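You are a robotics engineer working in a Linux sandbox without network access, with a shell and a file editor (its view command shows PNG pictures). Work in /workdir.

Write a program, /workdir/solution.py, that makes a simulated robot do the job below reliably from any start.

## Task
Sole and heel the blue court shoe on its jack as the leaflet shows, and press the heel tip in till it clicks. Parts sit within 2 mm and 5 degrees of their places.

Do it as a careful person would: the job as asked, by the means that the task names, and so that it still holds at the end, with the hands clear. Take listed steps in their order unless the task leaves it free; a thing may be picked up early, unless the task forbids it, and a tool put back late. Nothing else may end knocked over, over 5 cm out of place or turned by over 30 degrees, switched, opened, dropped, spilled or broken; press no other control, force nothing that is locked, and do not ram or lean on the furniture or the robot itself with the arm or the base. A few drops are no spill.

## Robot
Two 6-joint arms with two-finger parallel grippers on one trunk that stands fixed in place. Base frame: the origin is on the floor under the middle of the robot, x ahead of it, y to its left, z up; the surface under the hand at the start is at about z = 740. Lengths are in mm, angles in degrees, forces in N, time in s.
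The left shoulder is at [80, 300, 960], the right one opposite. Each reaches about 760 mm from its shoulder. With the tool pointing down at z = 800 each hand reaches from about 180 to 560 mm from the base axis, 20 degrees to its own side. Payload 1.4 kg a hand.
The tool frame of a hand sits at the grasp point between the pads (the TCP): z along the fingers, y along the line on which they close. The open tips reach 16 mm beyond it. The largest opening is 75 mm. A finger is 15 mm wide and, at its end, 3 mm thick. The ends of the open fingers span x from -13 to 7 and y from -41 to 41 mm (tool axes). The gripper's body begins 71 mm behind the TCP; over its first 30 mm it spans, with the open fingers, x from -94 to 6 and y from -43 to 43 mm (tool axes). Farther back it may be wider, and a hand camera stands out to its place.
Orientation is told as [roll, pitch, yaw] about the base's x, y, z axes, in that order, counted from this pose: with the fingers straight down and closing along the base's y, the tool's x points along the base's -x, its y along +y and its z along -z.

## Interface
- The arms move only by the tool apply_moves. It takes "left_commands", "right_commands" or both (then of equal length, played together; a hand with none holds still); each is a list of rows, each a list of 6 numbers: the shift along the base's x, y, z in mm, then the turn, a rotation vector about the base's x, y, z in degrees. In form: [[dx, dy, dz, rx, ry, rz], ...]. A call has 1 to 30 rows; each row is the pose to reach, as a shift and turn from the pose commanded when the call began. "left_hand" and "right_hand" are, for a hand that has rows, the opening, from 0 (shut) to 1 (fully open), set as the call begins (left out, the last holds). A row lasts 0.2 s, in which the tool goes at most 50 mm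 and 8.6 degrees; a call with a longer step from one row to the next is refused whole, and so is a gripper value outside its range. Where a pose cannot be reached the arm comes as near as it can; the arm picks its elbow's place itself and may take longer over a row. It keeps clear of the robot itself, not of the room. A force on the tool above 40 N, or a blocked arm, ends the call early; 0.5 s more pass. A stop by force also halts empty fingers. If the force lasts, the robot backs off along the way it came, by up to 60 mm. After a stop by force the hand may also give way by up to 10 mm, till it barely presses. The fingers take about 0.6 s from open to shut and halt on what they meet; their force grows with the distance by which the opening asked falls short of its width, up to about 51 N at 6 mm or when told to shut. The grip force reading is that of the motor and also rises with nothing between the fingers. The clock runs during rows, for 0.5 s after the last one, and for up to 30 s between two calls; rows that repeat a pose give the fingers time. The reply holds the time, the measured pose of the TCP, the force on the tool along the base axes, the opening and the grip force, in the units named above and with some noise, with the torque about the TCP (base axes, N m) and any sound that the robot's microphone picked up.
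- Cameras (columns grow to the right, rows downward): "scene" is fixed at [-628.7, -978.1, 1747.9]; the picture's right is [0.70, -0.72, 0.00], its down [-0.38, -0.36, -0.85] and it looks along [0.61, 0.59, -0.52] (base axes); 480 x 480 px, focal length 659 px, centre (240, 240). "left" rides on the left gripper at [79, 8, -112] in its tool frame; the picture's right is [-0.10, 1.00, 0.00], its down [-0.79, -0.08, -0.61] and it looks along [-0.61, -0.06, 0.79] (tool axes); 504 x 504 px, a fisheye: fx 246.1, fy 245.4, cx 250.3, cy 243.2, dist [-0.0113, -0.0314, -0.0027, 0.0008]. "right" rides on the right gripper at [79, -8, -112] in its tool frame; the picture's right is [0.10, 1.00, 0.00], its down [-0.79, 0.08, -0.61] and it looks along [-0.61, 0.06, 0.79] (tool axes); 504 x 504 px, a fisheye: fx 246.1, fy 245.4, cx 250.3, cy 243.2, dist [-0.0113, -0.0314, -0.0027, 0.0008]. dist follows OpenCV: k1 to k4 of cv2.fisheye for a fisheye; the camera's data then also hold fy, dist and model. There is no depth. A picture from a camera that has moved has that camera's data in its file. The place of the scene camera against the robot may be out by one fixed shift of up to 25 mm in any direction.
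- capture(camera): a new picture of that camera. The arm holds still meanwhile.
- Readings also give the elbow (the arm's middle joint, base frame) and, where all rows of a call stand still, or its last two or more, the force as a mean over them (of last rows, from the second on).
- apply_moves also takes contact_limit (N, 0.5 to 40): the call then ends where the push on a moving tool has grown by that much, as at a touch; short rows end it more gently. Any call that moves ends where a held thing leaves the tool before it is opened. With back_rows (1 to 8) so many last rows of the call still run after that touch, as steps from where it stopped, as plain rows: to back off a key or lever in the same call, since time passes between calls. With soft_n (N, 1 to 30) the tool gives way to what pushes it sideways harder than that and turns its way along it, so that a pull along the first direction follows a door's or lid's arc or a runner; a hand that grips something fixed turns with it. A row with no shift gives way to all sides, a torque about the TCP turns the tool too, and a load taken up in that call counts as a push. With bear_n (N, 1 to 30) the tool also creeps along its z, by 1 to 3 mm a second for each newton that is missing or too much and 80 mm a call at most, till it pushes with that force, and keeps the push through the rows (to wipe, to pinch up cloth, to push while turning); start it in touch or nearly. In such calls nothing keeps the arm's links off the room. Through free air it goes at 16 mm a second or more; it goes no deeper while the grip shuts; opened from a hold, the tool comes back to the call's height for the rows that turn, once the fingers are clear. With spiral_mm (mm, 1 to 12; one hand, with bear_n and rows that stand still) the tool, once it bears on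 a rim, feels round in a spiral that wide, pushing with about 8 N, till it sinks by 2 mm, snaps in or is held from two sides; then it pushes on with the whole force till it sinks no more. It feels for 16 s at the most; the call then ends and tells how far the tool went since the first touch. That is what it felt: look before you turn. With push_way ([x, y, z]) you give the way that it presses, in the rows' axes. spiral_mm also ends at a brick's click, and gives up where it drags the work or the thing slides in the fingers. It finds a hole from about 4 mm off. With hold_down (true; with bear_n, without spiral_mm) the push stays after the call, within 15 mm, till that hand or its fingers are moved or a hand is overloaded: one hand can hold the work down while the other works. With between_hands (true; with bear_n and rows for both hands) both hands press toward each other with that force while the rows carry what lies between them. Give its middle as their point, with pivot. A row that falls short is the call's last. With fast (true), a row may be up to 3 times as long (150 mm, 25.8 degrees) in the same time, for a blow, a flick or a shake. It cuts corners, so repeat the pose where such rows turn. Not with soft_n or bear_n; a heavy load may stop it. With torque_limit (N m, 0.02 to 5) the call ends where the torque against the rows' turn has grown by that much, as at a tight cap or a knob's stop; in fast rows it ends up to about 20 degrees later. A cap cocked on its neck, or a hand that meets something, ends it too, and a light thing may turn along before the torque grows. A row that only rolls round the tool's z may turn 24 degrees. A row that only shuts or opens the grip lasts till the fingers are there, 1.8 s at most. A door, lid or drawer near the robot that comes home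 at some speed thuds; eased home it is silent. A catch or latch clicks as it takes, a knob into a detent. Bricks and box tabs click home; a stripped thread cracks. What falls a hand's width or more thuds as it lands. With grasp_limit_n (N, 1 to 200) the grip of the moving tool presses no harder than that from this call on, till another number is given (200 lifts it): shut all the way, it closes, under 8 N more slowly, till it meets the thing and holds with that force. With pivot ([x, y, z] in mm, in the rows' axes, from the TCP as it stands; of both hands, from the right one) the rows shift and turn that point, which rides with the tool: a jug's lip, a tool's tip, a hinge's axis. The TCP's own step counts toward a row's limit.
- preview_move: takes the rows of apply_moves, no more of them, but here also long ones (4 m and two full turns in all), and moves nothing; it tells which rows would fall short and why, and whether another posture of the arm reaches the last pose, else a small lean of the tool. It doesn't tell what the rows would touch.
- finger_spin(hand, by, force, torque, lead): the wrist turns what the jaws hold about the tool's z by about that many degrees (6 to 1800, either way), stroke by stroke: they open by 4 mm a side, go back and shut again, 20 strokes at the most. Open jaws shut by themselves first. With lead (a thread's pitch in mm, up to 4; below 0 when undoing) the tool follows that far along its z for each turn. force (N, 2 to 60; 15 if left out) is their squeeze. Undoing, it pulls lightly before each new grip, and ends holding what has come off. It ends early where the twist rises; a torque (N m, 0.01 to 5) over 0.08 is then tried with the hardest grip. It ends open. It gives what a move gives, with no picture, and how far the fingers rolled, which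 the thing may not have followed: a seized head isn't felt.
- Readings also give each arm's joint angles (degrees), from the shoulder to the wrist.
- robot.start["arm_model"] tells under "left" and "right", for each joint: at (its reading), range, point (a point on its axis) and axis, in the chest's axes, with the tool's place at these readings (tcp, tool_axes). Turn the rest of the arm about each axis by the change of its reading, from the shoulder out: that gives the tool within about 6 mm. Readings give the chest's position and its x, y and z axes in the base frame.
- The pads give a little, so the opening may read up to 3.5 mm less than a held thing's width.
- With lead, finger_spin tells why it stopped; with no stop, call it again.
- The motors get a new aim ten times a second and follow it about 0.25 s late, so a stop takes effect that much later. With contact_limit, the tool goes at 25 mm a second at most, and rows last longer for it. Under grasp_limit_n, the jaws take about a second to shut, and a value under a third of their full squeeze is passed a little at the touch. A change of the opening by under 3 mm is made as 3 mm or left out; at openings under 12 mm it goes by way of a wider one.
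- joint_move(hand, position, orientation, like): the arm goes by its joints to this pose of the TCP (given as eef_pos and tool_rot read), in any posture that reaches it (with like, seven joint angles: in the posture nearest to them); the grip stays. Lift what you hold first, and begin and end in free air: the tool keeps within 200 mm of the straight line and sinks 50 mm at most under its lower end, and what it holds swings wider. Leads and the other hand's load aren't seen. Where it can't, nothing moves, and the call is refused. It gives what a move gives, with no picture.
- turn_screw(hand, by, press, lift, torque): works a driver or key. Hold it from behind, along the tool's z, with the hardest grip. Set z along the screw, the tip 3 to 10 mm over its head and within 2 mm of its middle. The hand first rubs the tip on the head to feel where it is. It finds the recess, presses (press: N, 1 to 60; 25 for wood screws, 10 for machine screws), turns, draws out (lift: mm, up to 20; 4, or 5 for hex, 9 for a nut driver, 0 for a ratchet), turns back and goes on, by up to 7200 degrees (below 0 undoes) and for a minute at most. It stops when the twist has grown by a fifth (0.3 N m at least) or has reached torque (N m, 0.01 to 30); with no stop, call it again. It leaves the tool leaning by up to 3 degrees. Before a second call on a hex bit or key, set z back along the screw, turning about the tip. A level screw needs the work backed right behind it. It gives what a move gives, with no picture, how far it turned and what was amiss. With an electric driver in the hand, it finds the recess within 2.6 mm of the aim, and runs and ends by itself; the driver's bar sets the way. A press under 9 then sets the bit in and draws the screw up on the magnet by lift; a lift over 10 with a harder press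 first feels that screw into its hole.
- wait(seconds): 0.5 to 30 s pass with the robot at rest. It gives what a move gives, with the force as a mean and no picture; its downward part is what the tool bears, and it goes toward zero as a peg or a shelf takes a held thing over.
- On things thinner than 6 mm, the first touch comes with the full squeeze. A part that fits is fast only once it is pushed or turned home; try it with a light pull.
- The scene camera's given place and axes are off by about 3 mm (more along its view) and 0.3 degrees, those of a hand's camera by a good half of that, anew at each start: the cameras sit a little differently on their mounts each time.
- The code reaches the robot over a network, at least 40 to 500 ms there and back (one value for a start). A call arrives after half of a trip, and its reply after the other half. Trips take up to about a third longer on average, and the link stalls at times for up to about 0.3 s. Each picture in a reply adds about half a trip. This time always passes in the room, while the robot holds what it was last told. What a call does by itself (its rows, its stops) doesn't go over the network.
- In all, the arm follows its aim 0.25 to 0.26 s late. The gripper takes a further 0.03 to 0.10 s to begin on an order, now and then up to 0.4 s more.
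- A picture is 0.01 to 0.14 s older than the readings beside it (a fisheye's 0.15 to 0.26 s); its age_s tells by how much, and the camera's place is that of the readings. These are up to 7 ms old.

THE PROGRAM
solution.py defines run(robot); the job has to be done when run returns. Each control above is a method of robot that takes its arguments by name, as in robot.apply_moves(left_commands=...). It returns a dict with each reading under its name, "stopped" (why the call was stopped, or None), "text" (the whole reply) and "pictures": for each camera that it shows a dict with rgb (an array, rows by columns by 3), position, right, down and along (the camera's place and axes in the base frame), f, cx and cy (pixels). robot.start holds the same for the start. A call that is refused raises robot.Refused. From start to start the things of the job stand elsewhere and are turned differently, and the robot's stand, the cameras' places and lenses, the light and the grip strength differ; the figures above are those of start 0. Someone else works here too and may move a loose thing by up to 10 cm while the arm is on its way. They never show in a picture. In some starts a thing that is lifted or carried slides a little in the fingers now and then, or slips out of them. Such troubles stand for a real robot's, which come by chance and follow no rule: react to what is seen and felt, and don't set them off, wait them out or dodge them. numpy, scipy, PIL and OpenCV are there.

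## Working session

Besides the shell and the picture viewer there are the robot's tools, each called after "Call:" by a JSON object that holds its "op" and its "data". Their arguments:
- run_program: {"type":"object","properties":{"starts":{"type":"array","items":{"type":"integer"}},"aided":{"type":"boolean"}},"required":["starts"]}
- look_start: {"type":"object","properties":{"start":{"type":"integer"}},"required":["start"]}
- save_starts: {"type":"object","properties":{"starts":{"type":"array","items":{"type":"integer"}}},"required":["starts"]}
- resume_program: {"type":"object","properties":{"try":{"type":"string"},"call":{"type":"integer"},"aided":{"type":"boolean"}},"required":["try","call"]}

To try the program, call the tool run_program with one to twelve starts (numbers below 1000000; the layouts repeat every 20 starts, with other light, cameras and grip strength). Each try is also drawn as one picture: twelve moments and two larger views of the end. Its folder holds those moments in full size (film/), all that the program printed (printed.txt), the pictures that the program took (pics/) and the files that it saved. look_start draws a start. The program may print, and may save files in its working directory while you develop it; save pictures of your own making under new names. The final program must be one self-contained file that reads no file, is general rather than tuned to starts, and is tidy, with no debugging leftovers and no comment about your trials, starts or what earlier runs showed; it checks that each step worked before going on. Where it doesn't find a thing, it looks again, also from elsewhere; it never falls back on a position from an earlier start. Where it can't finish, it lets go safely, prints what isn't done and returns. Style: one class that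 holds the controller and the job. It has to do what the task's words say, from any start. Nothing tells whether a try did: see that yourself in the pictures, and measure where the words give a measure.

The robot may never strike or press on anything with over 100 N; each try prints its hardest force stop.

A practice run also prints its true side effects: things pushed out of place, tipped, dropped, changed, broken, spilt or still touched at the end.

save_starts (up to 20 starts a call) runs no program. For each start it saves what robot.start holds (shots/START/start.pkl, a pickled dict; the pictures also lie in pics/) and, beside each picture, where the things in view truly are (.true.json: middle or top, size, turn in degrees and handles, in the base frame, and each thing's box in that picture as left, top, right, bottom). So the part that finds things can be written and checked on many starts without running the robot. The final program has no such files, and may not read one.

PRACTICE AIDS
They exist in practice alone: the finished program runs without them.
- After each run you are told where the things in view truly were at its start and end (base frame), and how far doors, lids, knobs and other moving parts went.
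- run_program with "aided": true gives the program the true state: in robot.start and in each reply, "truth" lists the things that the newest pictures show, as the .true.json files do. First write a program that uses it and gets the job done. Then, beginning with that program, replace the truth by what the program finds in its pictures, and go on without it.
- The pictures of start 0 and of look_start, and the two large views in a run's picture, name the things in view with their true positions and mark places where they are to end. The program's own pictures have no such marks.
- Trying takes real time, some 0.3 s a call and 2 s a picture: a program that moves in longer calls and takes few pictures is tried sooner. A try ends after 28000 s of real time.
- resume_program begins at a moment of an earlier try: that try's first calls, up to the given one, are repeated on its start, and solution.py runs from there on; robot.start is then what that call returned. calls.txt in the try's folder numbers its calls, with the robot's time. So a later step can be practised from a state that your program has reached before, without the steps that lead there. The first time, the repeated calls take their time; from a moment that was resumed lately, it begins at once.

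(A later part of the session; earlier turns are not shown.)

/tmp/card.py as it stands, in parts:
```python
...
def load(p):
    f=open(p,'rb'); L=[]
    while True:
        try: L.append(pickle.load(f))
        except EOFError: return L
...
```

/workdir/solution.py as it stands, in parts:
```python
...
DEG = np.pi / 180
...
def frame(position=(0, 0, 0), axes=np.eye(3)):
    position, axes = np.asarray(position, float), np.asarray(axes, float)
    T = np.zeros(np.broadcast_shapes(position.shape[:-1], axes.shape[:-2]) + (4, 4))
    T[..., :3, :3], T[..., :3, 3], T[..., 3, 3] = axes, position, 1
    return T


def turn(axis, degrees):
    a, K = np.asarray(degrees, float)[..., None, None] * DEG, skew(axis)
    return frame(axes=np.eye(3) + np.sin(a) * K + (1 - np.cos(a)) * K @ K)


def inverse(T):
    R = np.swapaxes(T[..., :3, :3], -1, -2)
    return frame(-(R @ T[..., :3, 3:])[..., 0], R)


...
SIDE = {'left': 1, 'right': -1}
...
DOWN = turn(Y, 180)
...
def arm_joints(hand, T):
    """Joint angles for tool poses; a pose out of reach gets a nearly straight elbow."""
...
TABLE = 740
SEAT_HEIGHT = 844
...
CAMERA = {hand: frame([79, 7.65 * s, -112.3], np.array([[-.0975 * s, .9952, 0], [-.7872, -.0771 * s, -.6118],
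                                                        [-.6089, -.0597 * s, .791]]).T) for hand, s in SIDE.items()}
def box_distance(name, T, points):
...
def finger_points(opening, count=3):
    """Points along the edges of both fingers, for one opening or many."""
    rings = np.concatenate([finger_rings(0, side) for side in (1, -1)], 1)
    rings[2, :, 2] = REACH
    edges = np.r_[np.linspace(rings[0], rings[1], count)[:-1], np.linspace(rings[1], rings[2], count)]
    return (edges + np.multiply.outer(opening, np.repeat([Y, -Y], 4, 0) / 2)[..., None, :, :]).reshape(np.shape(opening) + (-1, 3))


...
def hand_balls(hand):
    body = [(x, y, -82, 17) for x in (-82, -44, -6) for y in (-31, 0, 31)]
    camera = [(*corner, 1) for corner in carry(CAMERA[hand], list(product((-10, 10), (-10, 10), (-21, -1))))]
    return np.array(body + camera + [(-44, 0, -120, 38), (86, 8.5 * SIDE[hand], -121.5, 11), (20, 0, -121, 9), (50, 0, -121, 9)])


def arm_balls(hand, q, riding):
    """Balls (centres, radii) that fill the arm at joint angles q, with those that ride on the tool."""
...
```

```bash
cd /workdir && sed -n 86,160p solution.py; sed -n 680,700p solution.py; sed -n 836,1006p solution.py; sed -n 1366,1379p solution.py; sed -n 1455,1473p solution.py; sed -n 1534,1554p solution.py
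```

```text
# ---------------------------------------------------------------- the arms

SIDE = {'left': 1, 'right': -1}
OTHER = {'left': 'right', 'right': 'left'}
DOWN = turn(Y, 180)
LINKS = np.array([20, 264, 252.24, 74])
ELBOW_BEND = 13.76 * DEG
FLANGE = np.array([44, 0, 166.3])
JOINT_LOW = np.array([-100, -60, 30, -85, -82, -114]) * DEG
JOINT_HIGH = np.array([100, 112, 163, 86, 82, 114]) * DEG
JOINT_SPARE = np.array([9, 5, 11, 1.5, 5, 3.5]) * DEG  # how far a move may go beyond these limits of a plan


def arm_chain(hand, q):
    """Tool pose, a point on each joint's axis and the axes, for joint angles q."""
    q1, q2, q3, q4, q5, q6 = np.moveaxis(q, -1, 0)
    swing = turn(Z, q1 / DEG)
    out, across = swing[..., :3, 0], swing[..., :3, 1]
    points = [np.array([60, 300 * SIDE[hand], 960]) + 0 * out]
    for length, a in zip(LINKS, (np.pi / 2 + 0 * q1, q2, q2 + q3 - ELBOW_BEND, q2 + q3 + q4)):
        points.append(points[-1] + length * (np.sin(a)[..., None] * out + np.cos(a)[..., None] * Z))
    wrist = swing @ turn(Y, (q2 + q3 + q4) / DEG - 180)
    T = wrist @ turn(X, -q5 / DEG) @ turn(Z, -q6 / DEG) @ DOWN
    T[..., :3, 3] = points[-1] + T[..., :3, :3] @ FLANGE
    axes = [Z + 0 * out, across, across, across, -wrist[..., :3, 0], T[..., :3, 2]]
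    return T, np.stack(points + points[-1:], -2), np.stack(axes, -2)


def arm_joints(hand, T):
    """Joint angles for tool poses; a pose out of reach gets a nearly straight elbow."""
    w = T[..., :3, 3] - T[..., :3, :3] @ FLANGE - [60, 300 * SIDE[hand], 960]
    q1 = np.arctan2(w[..., 1], w[..., 0])
    M = turn(Z, -q1 / DEG) @ T @ DOWN
    pitch = np.arctan2(M[..., 0, 2], M[..., 2, 2]) + np.pi
    r = np.hypot(w[..., 0], w[..., 1]) - LINKS[0] - LINKS[3] * np.sin(pitch)
    z = w[..., 2] - LINKS[3] * np.cos(pitch)
    a, b = LINKS[1:3]
    bend = np.arccos(np.clip((r * r + z * z - a * a - b * b) / (2 * a * b), -1, .995))
    q2 = np.arctan2(r, z) - np.arctan2(b * np.sin(bend), a + b * np.cos(bend))
    q3 = bend + ELBOW_BEND
    q5, q6 = np.arcsin(np.clip(M[..., 1, 2], -1, 1)), np.arctan2(-M[..., 1, 0], M[..., 1, 1])
    return np.stack([q1, q2, q3, pitch - q2 - q3, q5, q6], -1)


def joint_room(q):
    return np.minimum(q - JOINT_LOW, JOINT_HIGH - q).min(-1) / DEG


def joint_twists(points, axes):
    return np.c_[np.cross(points, axes), axes].T


def gravity_torques(T, points, axes):
    masses = ((points[1:3].mean(0), 1.4, 1), (points[2:4].mean(0), 1, 2), (points[4], .5, 3),
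              (carry(T, [-44, 0, -110]), 1, 5))
    return sum((np.cross(c - points, -9.81e-3 * m * Z) * axes).sum(1) * (np.arange(6) <= k) for c, m, k in masses)


def read_joints(hand, reply):
    """Joint angles that agree best with both the joint and the position readings."""
    s = -SIDE[hand]
    q = (np.delete(reply[hand + '_joint angles'], 2) - [0, 0, 0, 0, 90, 0]) * [s, 1, 1, 1, s, s] * DEG
    T, points, axes = arm_chain(hand, q)
    J = np.cross(axes, T[:3, 3] - points).T
    return q + J.T @ np.linalg.solve(J @ J.T + 5000 * np.eye(3), reply[hand + '_eef_pos'] - T[:3, 3])


# ---------------------------------------------------------------- shapes of the shoe and its parts
# Every part is given in its final place. The origin lies on the post's axis at the heel seat,
# x runs from the toe to the heel and z up.

ARCH = np.array([-126.85, -31.73, 39.4])  # x of both bends and the rise between them
PINS = np.array([  # x, y and top of the three locating pins
    (-182.05, 2.82, 50.55), (-148.03, 2.82, 50.71), (-95.99, -3.06, 34.39)])
PIN = np.array([1.97, 1.09, 1.53])  # radius, radius at the top, length of the taper
    'shoe': [(-214, -95, -43, 46, -45, 2.5), (-95, 28, -33, 31, -120, 2.5), (-205, -95, -26, 26, -150, 0),
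             (-7, 7, -5, 5, 0, 42), (-185, -93, -6, 6, 0, 11)],
    'shank': [(-118, 13, -13, 12, 0, 2.5)],
    'cork': [(-198, -128, -27, 31, 39.5, 42)],
    'sole': [(-211, -95, -40, 43, 2.5, 6.5), (-95, 27, -32, 29, 2.5, 6.5)],
    'tread': [(-203, -130, -28, 32, 46, 49.5)],
    'heel': [(-30, 26, -28, 28, 6.5, 14), (-26, 22, -23, 23, 14, 24), (-22, 18, -19, 19, 24, 38.3)],
    'plate': [(-18, 17, -17.5, 17.5, 38.3, 41.3)],
    'tip': [(-18, 17, -17.5, 17.5, 41.8, 49.6), (-2, 2, -2, 2, 30, 42)],
    'holder': [(-11, 11, -11, 11, 25.8, 41.8)],
    'board': [(-120, 120, -78, 78, -20, 0), (-95, -41, 22, 58, 0, 10), (35, 89, 22, 58, 0, 10), (-15, 13, -59, -37, 0, 10)],
    'rest': [(-120, 120, -70, 70, -20, 0), (-110, -5, -70, 70, 0, 48)],
    'leaflet': [(0, 150, -213, 235, -50, 315), (12, 150, 0, 700, -50, 315), (35, 150, -700, -309, -50, 315)],
    'trunk': [(-200, 180, -480, 480, 790, 856), (-200, 125, -480, 480, 0, 1020)],
    'bench': [(-900, 900, -900, 900, -99, 0), (-400, 400, 340, 900, 0, 45), (-400, 400, -900, -430, 0, 35),
              (320, 900, -900, 900, 0, 900)],
    'anything': [(-220, 220, -380, 380, -200, 0)]}
BENT = ('shoe', 'shank', 'sole')
FLOORS = ('bench', 'board', 'rest')
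REACH = 16.1  # of the fingertips beyond the TCP
CAMERA = {hand: frame([79, 7.65 * s, -112.3], np.array([[-.0975 * s, .9952, 0], [-.7872, -.0771 * s, -.6118],
    """Keeps a joint estimate of the arms' errors and the things' poses, and does the job with it."""

    def __init__(self, robot):
        self.robot, self.reply = robot, robot.start
        self.random = np.random.default_rng(0)
        self.q = {hand: read_joints(hand, robot.start) for hand in SIDE}
        self.aim = dict(self.q)
        self.lag, self.bias = ({hand: np.zeros(6) for hand in SIDE} for _ in range(2))
        self.trust, self.adrift = dict.fromkeys(SIDE, 0), set(SIDE)
        self.opening = dict.fromkeys(SIDE, 75.)
        self.fixtures = {'bench': frame([450, 0, TABLE]), 'anything': frame([430, 0, 900]), 'trunk': np.eye(4),
                         'leaflet': frame([490, 0, TABLE]) @ turn(Y, 31)}
        self.poses, self.holder_of, self.homes = {}, {}, {}
        self.views, self.attempts, self.detours, self.done = [], [], [], []
        self.lens, self.width, self.clicked = prepare(robot.start['pictures']['left']), 0, False
        self.slots = {'left': np.arange(36), 'right': np.arange(36, 72)}
        self.slots.update({name: 72 + 6 * i + np.arange(6) for i, name in enumerate(MESH)})
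        self.state, spreads = (np.r_[np.tile(ARM_ERRORS[:, k].ravel(), 2), np.zeros(6 * len(MESH))] for k in (0, 1))
        self.doubt = np.diag(spreads ** 2)

    # ------------------------------------------------------------ the estimate

    def errors(self, hand, q):
        """How far the joints lie from these readings, the loads on them and the shoulder's true pose."""
        zero, give, play, wobble, stand, _ = self.state[self.slots[hand]].reshape(6, 6)
        load, shoulder = gravity_torques(*arm_chain(hand, q)), frame([60, 300 * SIDE[hand], 960])
        return zero + give * load + play * self.lag[hand] + wobble, load, shoulder @ screw(stand) @ inverse(shoulder)

    def tool(self, hand):
        """The true tool pose, and how its twist in the base frame depends on the state."""
        error, load, base = self.errors(hand, self.q[hand])
        T, points, axes = arm_chain(hand, self.q[hand] + error)
        joints, slope = joint_twists(points, axes), np.zeros((6, len(self.state)))
        slope[:, self.slots[hand][:30]] = np.c_[joints, joints * load, joints * self.lag[hand], joints, adjoint(frame(points[0]))]
        return base @ T, slope

    def eye(self, hand):
        T, slope = self.tool(hand)
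        seat = self.slots[hand][30:]
        T = T @ CAMERA[hand] @ screw(self.state[seat])
        slope[:, seat] = adjoint(T)
        return T, slope

    def locate(self, name):
        if name in SIDE:
            return self.tool(name)
        T, slope = self.tool(self.holder_of[name]) if name in self.holder_of else (np.eye(4), np.zeros((6, len(self.state))))
        T = T @ self.poses[name]
        slope[:, self.slots[name]] = adjoint(T)
        return T, slope

    def pose(self, name):
        return self.locate(name)[0]

    def middle(self, name):
        return carry(self.pose(name), MESH[name].middle)

    def relation(self, origin, name):
        """A thing's pose in a frame (given with its slope), and the slope of its own twist."""
        T, slope = self.locate(name)
        return inverse(origin[0]) @ T, adjoint(inverse(T)) @ (slope - origin[1])

    def absorb(self, relation, pose, curvature, pull=np.zeros(6)):
        """Kalman update with a measurement of a relative pose."""
        total = np.zeros(len(self.state))
        for _ in range(3):
            T, slope = relation()
            gain = self.doubt @ slope.T @ np.linalg.inv(np.eye(6) + curvature @ slope @ self.doubt @ slope.T)
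            step = gain @ (pull + curvature @ (twist_of(inverse(T) @ pose) + slope @ total)) - total
            total += step
            self.state[:72] += step[:72]
            for name in self.poses:
                self.poses[name] = self.poses[name] @ screw(step[self.slots[name]])
        self.doubt -= gain @ curvature @ slope @ self.doubt
        self.doubt = (self.doubt + self.doubt.T) / 2

    def loosen(self, name, shift, degrees):
        """Allow for a thing having moved by about so much along and about its own axes."""
        self.doubt[np.ix_(self.slots[name], self.slots[name])] += doubt_about(name, np.eye(4), shift, degrees)

    def put(self, name, pose, doubt):
        i = self.slots[name]
        self.poses[name] = pose
        self.holder_of.pop(name, None)
        self.doubt[i] = self.doubt[:, i] = 0
        self.doubt[np.ix_(i, i)] = doubt

    def hand_over(self, name, hand):
        """From now on the thing rides with this hand, or (None) with the bench."""
        origin = self.tool(hand) if hand else (np.eye(4), 0)
        self.poses[name], slope = self.relation(origin, name)
        self.holder_of.pop(name, None)
        if hand:
            self.holder_of[name] = hand
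        change = np.eye(len(self.state))
        change[self.slots[name]] = slope
        self.doubt = change @ self.doubt @ change.T

    def expect(self, name, pose, shift, degrees, origin=None):
        """Take in that a thing lies about so, in the base frame or in that of another thing."""
        self.absorb(lambda: self.relation(self.locate(origin) if origin else (np.eye(4), 0), name), pose,
                    np.linalg.inv(doubt_about(name, pose, shift, degrees)))

    def note(self, reply):
        """Take in the readings after a move."""
        self.reply = reply
        self.clicked |= 'tip' in self.holder_of and any(sound in str(reply.get('heard')) for sound in ('snap', 'click'))
        for hand in SIDE:
            q, wobble = read_joints(hand, reply), self.slots[hand][18:24]
            way = np.abs(q - self.q[hand]).max()
            kept = np.exp(-way / .3) * (.8 if way > .06 * DEG else 1)
            self.q[hand], self.opening[hand] = q, reply[hand + '_opening']
            self.lag[hand] = np.tanh(2 * (self.aim[hand] - q) / FRICTION)
            self.state[wobble] *= kept
            self.doubt[wobble] *= kept
            self.doubt[:, wobble] *= kept
            self.doubt[wobble, wobble] += (1 - kept ** 2) * ARM_ERRORS[3, 1] ** 2
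        for name in self.holder_of:
            self.loosen(name, .08, .15)

    # ------------------------------------------------------------ seeing

    def stage(self, view, hand, tool=None):
        """Tell a view where its camera is (or would be, at that tool pose) and what may stand in its way."""
        tools = {h: tool if h == hand and tool is not None else self.pose(h) for h in SIDE}
        view.pose = tools[hand] @ CAMERA[hand] @ screw(self.state[self.slots[hand][30:]])
        to_eye = inverse(view.pose)
        view.solids = {name: carry(to_eye @ self.pose(name), MESH[name].triangles) for name in self.poses}
        view.solids.update({h: carry(to_eye @ tools[h], finger_mesh(self.opening[h]).triangles) for h in SIDE})
        if 'shoe' in self.poses:
            corners = carry(to_eye @ self.fixtures['leaflet'], [(0, -215, 0), (0, 215, 0), (0, 215, 310), (0, -215, 310)])
            view.solids['leaflet'] = corners[[(0, 1, 2), (0, 2, 3)], :]
        centres, radii = arm_balls(OTHER[hand], self.true_joints(OTHER[hand]), hand_balls(OTHER[hand]))
        view.balls = np.c_[carry(to_eye, centres), radii]

    def observe(self, view, hand, name, loose=False):
        """Fit a thing where it is expected in a new picture, or near there if it is loose. A poor fit is not used."""
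        T, slope = self.relation(self.eye(hand), name)
        pose, floor = view.pose @ T, doubt_about(name, np.eye(4), .12, 25 / size_of(name))
        depth = carry(T, MESH[name].middle) @ T[:3, :3] * .5 / size_of(name)
        floor[:3, :3] += np.outer(depth, depth)
        doubt = slope @ self.doubt @ slope.T + floor
        fit = search(view, name, pose, doubt, self.random, 2)
        gain, per_degree, per_mm = (.26, 0, 0) if self.holder_of.get(name) == OTHER[hand] else (.09, .012, .022)
        for shift, degrees in ((1, 2), (3, 7)):
            if loose and fit.points > 12 and fit.quality + gain < .97:
                again = search(view, name, pose, doubt + doubt_about(name, np.eye(4), shift, degrees), self.random, 2)
                jump = inverse(pose) @ again.pose
                nearer = (carry(jump, MESH[name].middle) - MESH[name].middle) @ unit(depth)
                better = fit.quality + gain + min(.25, per_degree * np.linalg.norm(rotation_vector(jump)) + per_mm * abs(nearer))
                if again.quality > max(.55, better) and again.points > .7 * fit.points:
                    fit = again
                    self.loosen(name, shift, degrees)
        fit.good = fit.points > 12 and fit.quality > .5
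        if fit.good:
            self.trust_fit(view, hand, name, fit, floor)
        return fit

    def trust_fit(self, view, hand, name, fit, floor):
        soften = np.linalg.inv(np.eye(6) + fit.curvature @ floor)
        self.absorb(lambda: self.relation(self.eye(hand), name), inverse(view.pose) @ fit.pose, soften @ fit.curvature, soften @ fit.pull)
        self.stage(view, hand)

    def observe_fingers(self, view, hand):
        """Learn how the camera sits from where it shows its own fingers."""
        self.stage(view, hand)
        T, slope = self.relation(self.eye(hand), hand)
        fit = refine([view], hand, finger_mesh(self.opening[hand]), view.pose @ T, slope @ self.doubt @ slope.T, (4, 3, 2, 1.5, 1))
        if fit.quality > .5:
            self.trust_fit(view, hand, hand, fit, np.diag(spread(.25, .2) ** 2))

        self.place_fixtures()

    def place_fixtures(self):
        """Place the bench and the cards by the shoe, and each stand by the things on it, or roughly till these are seen."""
        floor = TABLE - SEAT_HEIGHT
        for name, T in (('bench', frame([-90, 0, floor])), ('leaflet', frame([31, 0, floor]) @ turn(Y, 31)),
                        ('rest', frame([-90, 190, -35])), ('board', frame([-90, -170, -60]))):
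            self.fixtures[name] = self.pose('shoe') @ T
        for stand, offsets in STANDS.items() if self.homes else ():
            places = [np.r_[carry(T, MESH[name].middle + offsets[name])[:2], heading(T)] for name, T in self.homes.items() if name in offsets]
            x, y, angle = np.median(places, 0) if places else (*self.fixtures[stand][:2, 3], 0)
            self.fixtures[stand] = frame([x, y, TABLE + 8]) @ turn(Z, angle)

    def look_round(self, place, ways, distance, obstacle, pose):
    def repeats(self, hand, T):
        """How often the hand has already tried about each of these tool poses with the part at hand."""
        return sum(((np.linalg.norm(T[:, :3, 3] - old[:3, 3], axis=1) < 20) & ((T * old)[:, :3, :3].sum((1, 2)) > 2.95)
                    for tried, old in self.attempts if tried == hand), np.zeros(len(T)))

    def grip_costs(self, hand, name, grips, pose, lift, slack=0):
        """What it costs to hold a part by each grip at this pose and above it; infinite where the hand cannot."""
        T = pose @ grips.poses
        q = arm_joints(hand, np.array([T, frame(lift * rise(T)) @ T]))
        room, repeats, costs = self.room(hand, q).min(0), self.repeats(hand, T), np.full(len(T), np.inf)
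        i = np.flatnonzero((room > 2.5 - slack) & (rise(T)[:, 2] > .6) & (T[:, 2, 2] < 0) & (repeats < 4))
        if len(i):
            body = self.free_space(*arm_balls(hand, q[:, i], hand_balls(hand))).min(0)
            floor, other = self.finger_gaps(name, pose, Record(poses=grips.poses[i], widths=grips.widths[i]))
            wants = (2 - room[i] / 6, 2 - body / 9, 2 - other / 2, np.minimum(2, 1 - floor / 2), 2 - q[0, i, 2] / .55, 4 * T[i, 2, 1])
            possible = (body > 5 - slack) & (other > .5 - slack) & (floor > 2 - GRIPS[name][0] - slack)
            costs[i] = np.where(possible, sum(np.maximum(0, want) ** 2 for want in wants[:-1]) + wants[-1] ** 2, np.inf)
        return costs + 4 * repeats ** 2

    def choose_pick(self, name):
        """The least cost of getting a lying part to the shoe, with the hand and the number of the grip."""
        grips, targets = HOLDS[name], self.targets(name)
        now = {hand: grips.costs + self.grip_costs(hand, name, grips, self.pose(name), 45) for hand in SIDE}
        later = {hand: self.onward(hand, name, grips, targets).min(0) for hand in SIDE}
        options = [((now[hand] + later[hand]).min(), hand, (now[hand] + later[hand]).argmin()) for hand in SIDE]
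        if min(options)[0] > 40:
            for hand in SIDE:
                order = np.argsort(now[hand])[:np.isfinite(now[hand]).sum()]
                for k in [order[n * (n + 1) // 2] for n in range(11) if n * (n + 1) // 2 < len(order)]:
                    cost = self.meeting(name, hand, grips.poses[k], grips.widths[k], later[OTHER[hand]])[0]
                    options.append((now[hand][k] + min(cost, 150), hand, k))
        return min(options)

    def slant(self, name, T, opening):
        """The way up from a grip, leaning away from the shoe as far as fingers with this opening need."""
        shoe = self.pose('shoe')
        ways = rise(T) + np.outer([0, .15, .3, .45, .6], shoe[:3, 1] * np.sign(carry(inverse(shoe), T[:3, 3])[1]))
        points = carry(T, finger_points(opening, 7)) + np.multiply.outer([25, 35, 45], ways)[..., None, :]
        return ways[np.minimum(self.distance(points, set(BOXES) - {name, *FLOORS}).min((0, 2)), 6).argmax()]
```

```bash
cd /workdir && cat > /tmp/an555.py <<'E'
import sys,json,numpy as np
sys.path.insert(0,'/workdir')
import solution as S
from solution import *
def tool(f,hand):
    j=json.load(open(f'/workdir/runs/032_start555/pics/{f}.json'))
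    C=frame(j['position'],np.array([j['right'],j['down'],j['along']]).T)
    return C@inverse(CAMERA[hand])
shoe=frame([566,121,TABLE+SEAT_HEIGHT]); print('shoe',shoe[:3,3])
def dist(hand,q):
    riding=np.vstack([hand_balls(hand),np.c_[finger_points(75),np.zeros(len(finger_points(75)))]])
    c,r=arm_balls(hand,q,riding)
    d=np.min([box_distance(n,shoe,c) for n in ('shoe','sole','tread')],0)-r
    return d.min(-1),d.argmin(-1),len(r)
np.set_printoptions(precision=0,suppress=True,linewidth=200)
park={h:arm_joints(h,frame([330,400*SIDE[h],970])@turn(Y,-20)@DOWN) for h in SIDE}
for f in ('270_left','282_left'):
    T=tool(f,'left'); q=arm_joints('left',T); print(f,T[:3,3],q/DEG)
    path=np.linspace(q,park['left'],30); print(*dist('left',path),sep='\n')
prev=park['right']
for f in ('286_right','288_right','290_right'):
    T=tool(f,'right'); q=arm_joints('right',T); print(f,T[:3,3],q/DEG)
    print(dist('right',np.linspace(prev,q,30))[0]); prev=q
E
python3 /tmp/an555.py
```

```text
shoe [ 566.  121. 1584.]
270_left [520. -57. 822.] [-41.  73.  25.  59. -19. -31.]
[347. 335. 323. 311. 300. 290. 281. 273. 266. 261. 253. 247. 243. 241. 241. 240. 241. 244. 246. 249. 253. 258. 263. 269. 275. 282. 289. 296. 304. 311.]
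[62 62 62 62 62 62 62 62 62 62 66 66 66 66 66 69 69 64 64 64 64 64 64 64 64 64 64 64 65 65]
70
282_left [520. -61. 831.] [-41.  75.  19.  62. -19. -32.]
[355. 342. 330. 318. 306. 294. 281. 270. 261. 253. 245. 239. 235. 233. 234. 235. 235. 240. 244. 247. 251. 255. 261. 267. 274. 281. 288. 296. 303. 311.]
[62 62 62 62 62 66 66 66 66 66 66 66 66 66 66 69 69 69 64 64 64 64 64 64 64 64 64 64 65 65]
70
286_right [ 546. -121.  803.] [14. 57. 62. 51. -4. 76.]
[484. 481. 478. 475. 472. 469. 465. 462. 459. 456. 452. 449. 446. 443. 440. 437. 434. 431. 428. 426. 423. 421. 420. 418. 417. 416. 415. 415. 415. 415.]
288_right [556. -46. 822.] [ 23.  63.  47.  49. -23. -34.]
[415. 414. 414. 413. 413. 412. 412. 411. 411. 410. 410. 409. 409. 408. 408. 408. 407. 407. 406. 406. 405. 403. 401. 399. 398. 396. 394. 393. 391. 389.]
290_right [577. -51. 811.] [27. 63. 48. 42.  7. 15.]
[389. 389. 389. 389. 389. 389. 389. 389. 389. 389. 389. 389. 389. 389. 389. 389. 389. 389. 389. 389. 389. 389. 389. 389. 389. 389. 389. 389. 389. 389.]
```

```bash
cd /workdir && grep -n "^TABLE\|SEAT_HEIGHT =" solution.py; sed -i 's/TABLE+SEAT_HEIGHT/SEAT_HEIGHT/' /tmp/an555.py; python3 /tmp/an555.py
```

```text
677:TABLE = 740
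678:SEAT_HEIGHT = 844
shoe [566. 121. 844.]
270_left [520. -57. 822.] [-41.  73.  25.  59. -19. -31.]
[ 75.  64.  55.  43.  24.   8.  11.  -3.  18.  27.  14.  21.  36.  55.  74.  86.  95. 103. 113. 123. 134. 144. 154. 164. 174. 182. 189. 195. 200. 205.]
[22 22 22 46 54 54 54 56 56 57 57 58 58 58 59 59 59 59 59 59 59 59 59 59 59 59 59 59 59 59]
70
282_left [520. -61. 831.] [-41.  75.  19.  62. -19. -32.]
[ 79.  70.  61.  48.  29.  16.  14.   0.  16.  30.  20.  26.  39.  57.  76.  91. 101. 108. 117. 127. 137. 146. 155. 166. 175. 183. 190. 196. 201. 205.]
[22 22 30 46 54 54 46 54 53 60 60 59 58 58 58 59 59 59 59 59 59 59 59 59 59 59 59 59 59 59]
70
286_right [ 546. -121.  803.] [14. 57. 62. 51. -4. 76.]
[439. 433. 427. 421. 415. 409. 403. 395. 388. 380. 372. 363. 355. 346. 336. 327. 318. 308. 299. 287. 272. 257. 241. 226. 211. 196. 181. 166. 151. 136.]
288_right [556. -46. 822.] [ 23.  63.  47.  49. -23. -34.]
[136. 137. 138. 140. 142. 145. 149. 148. 145. 142. 139. 137. 134. 132. 130. 128. 126. 124. 122. 119. 117. 114. 111. 109. 107. 105. 103. 101.  99.  97.]
290_right [577. -51. 811.] [27. 63. 48. 42.  7. 15.]
[97. 96. 95. 94. 93. 92. 92. 91. 90. 89. 88. 88. 87. 87. 86. 86. 86. 85. 85. 85. 85. 85. 85. 85. 85. 85. 86. 86. 86. 85.]
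```

```bash
cd /workdir && for d in runs/032_start*; do echo "== $d: $(cmp -s $d/solution.py solution.py && echo same file)"; cat $d/printed.txt | cut -c1-110; done; python3 -m py_compile solution.py && grep -n "open(\|imread\|pickle\|truth" solution.py
```

```text
== runs/032_start541: same file
Trying again: the heel has left the fingers.
The shoe is soled and heeled, and the tip has clicked home.
== runs/032_start542: same file
Trying again: the tread does not seem to sit right.
The shoe is soled and heeled, and the tip has clicked home.
== runs/032_start544: same file
Trying again: the tread does not seem to sit right.
The shoe is soled and heeled, and the tip has clicked home.
== runs/032_start545: same file
The shoe is soled and heeled, and the tip has clicked home.
== runs/032_start546: same file
The shoe is soled and heeled, and the tip has clicked home.
== runs/032_start548: same file
Trying again: the tip does not seem to sit right.
The shoe is soled and heeled, and the tip has clicked home.
== runs/032_start549: same file
The shoe is soled and heeled, and the tip has clicked home.
== runs/032_start550: same file
Trying again: the shank has left the fingers.
Trying again: the heel has left the fingers.
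The shoe is soled and heeled, and the tip has clicked home.
== runs/032_start554: same file
The shoe is soled and heeled, and the tip has clicked home.
== runs/032_start555: same file
Trying again: the heel is not seen where it was.
Trying again: the heel is not seen where it was.
Trying again: the left hand cannot reach so far.
Trying again: the heel does not seem to sit right.
Trying again: the plate does not go on.
Trying again: the plate does not go on.
Trying again: the plate does not go on.
Trying again: the tip does not seem to sit right.
Trying again: the tip has clicked but is not seen in its place.
Trying again: the left arm was stopped on its way (stopped in row 8 (left hand): the arm was blocked; the comm
The tip is nowhere to be seen.
Not done: tip.
== runs/032_start557: same file
The shoe is soled and heeled, and the tip has clicked home.
== runs/032_start558: same file
Trying again: the shank is not seen where it was.
The shoe is soled and heeled, and the tip has clicked home.
```

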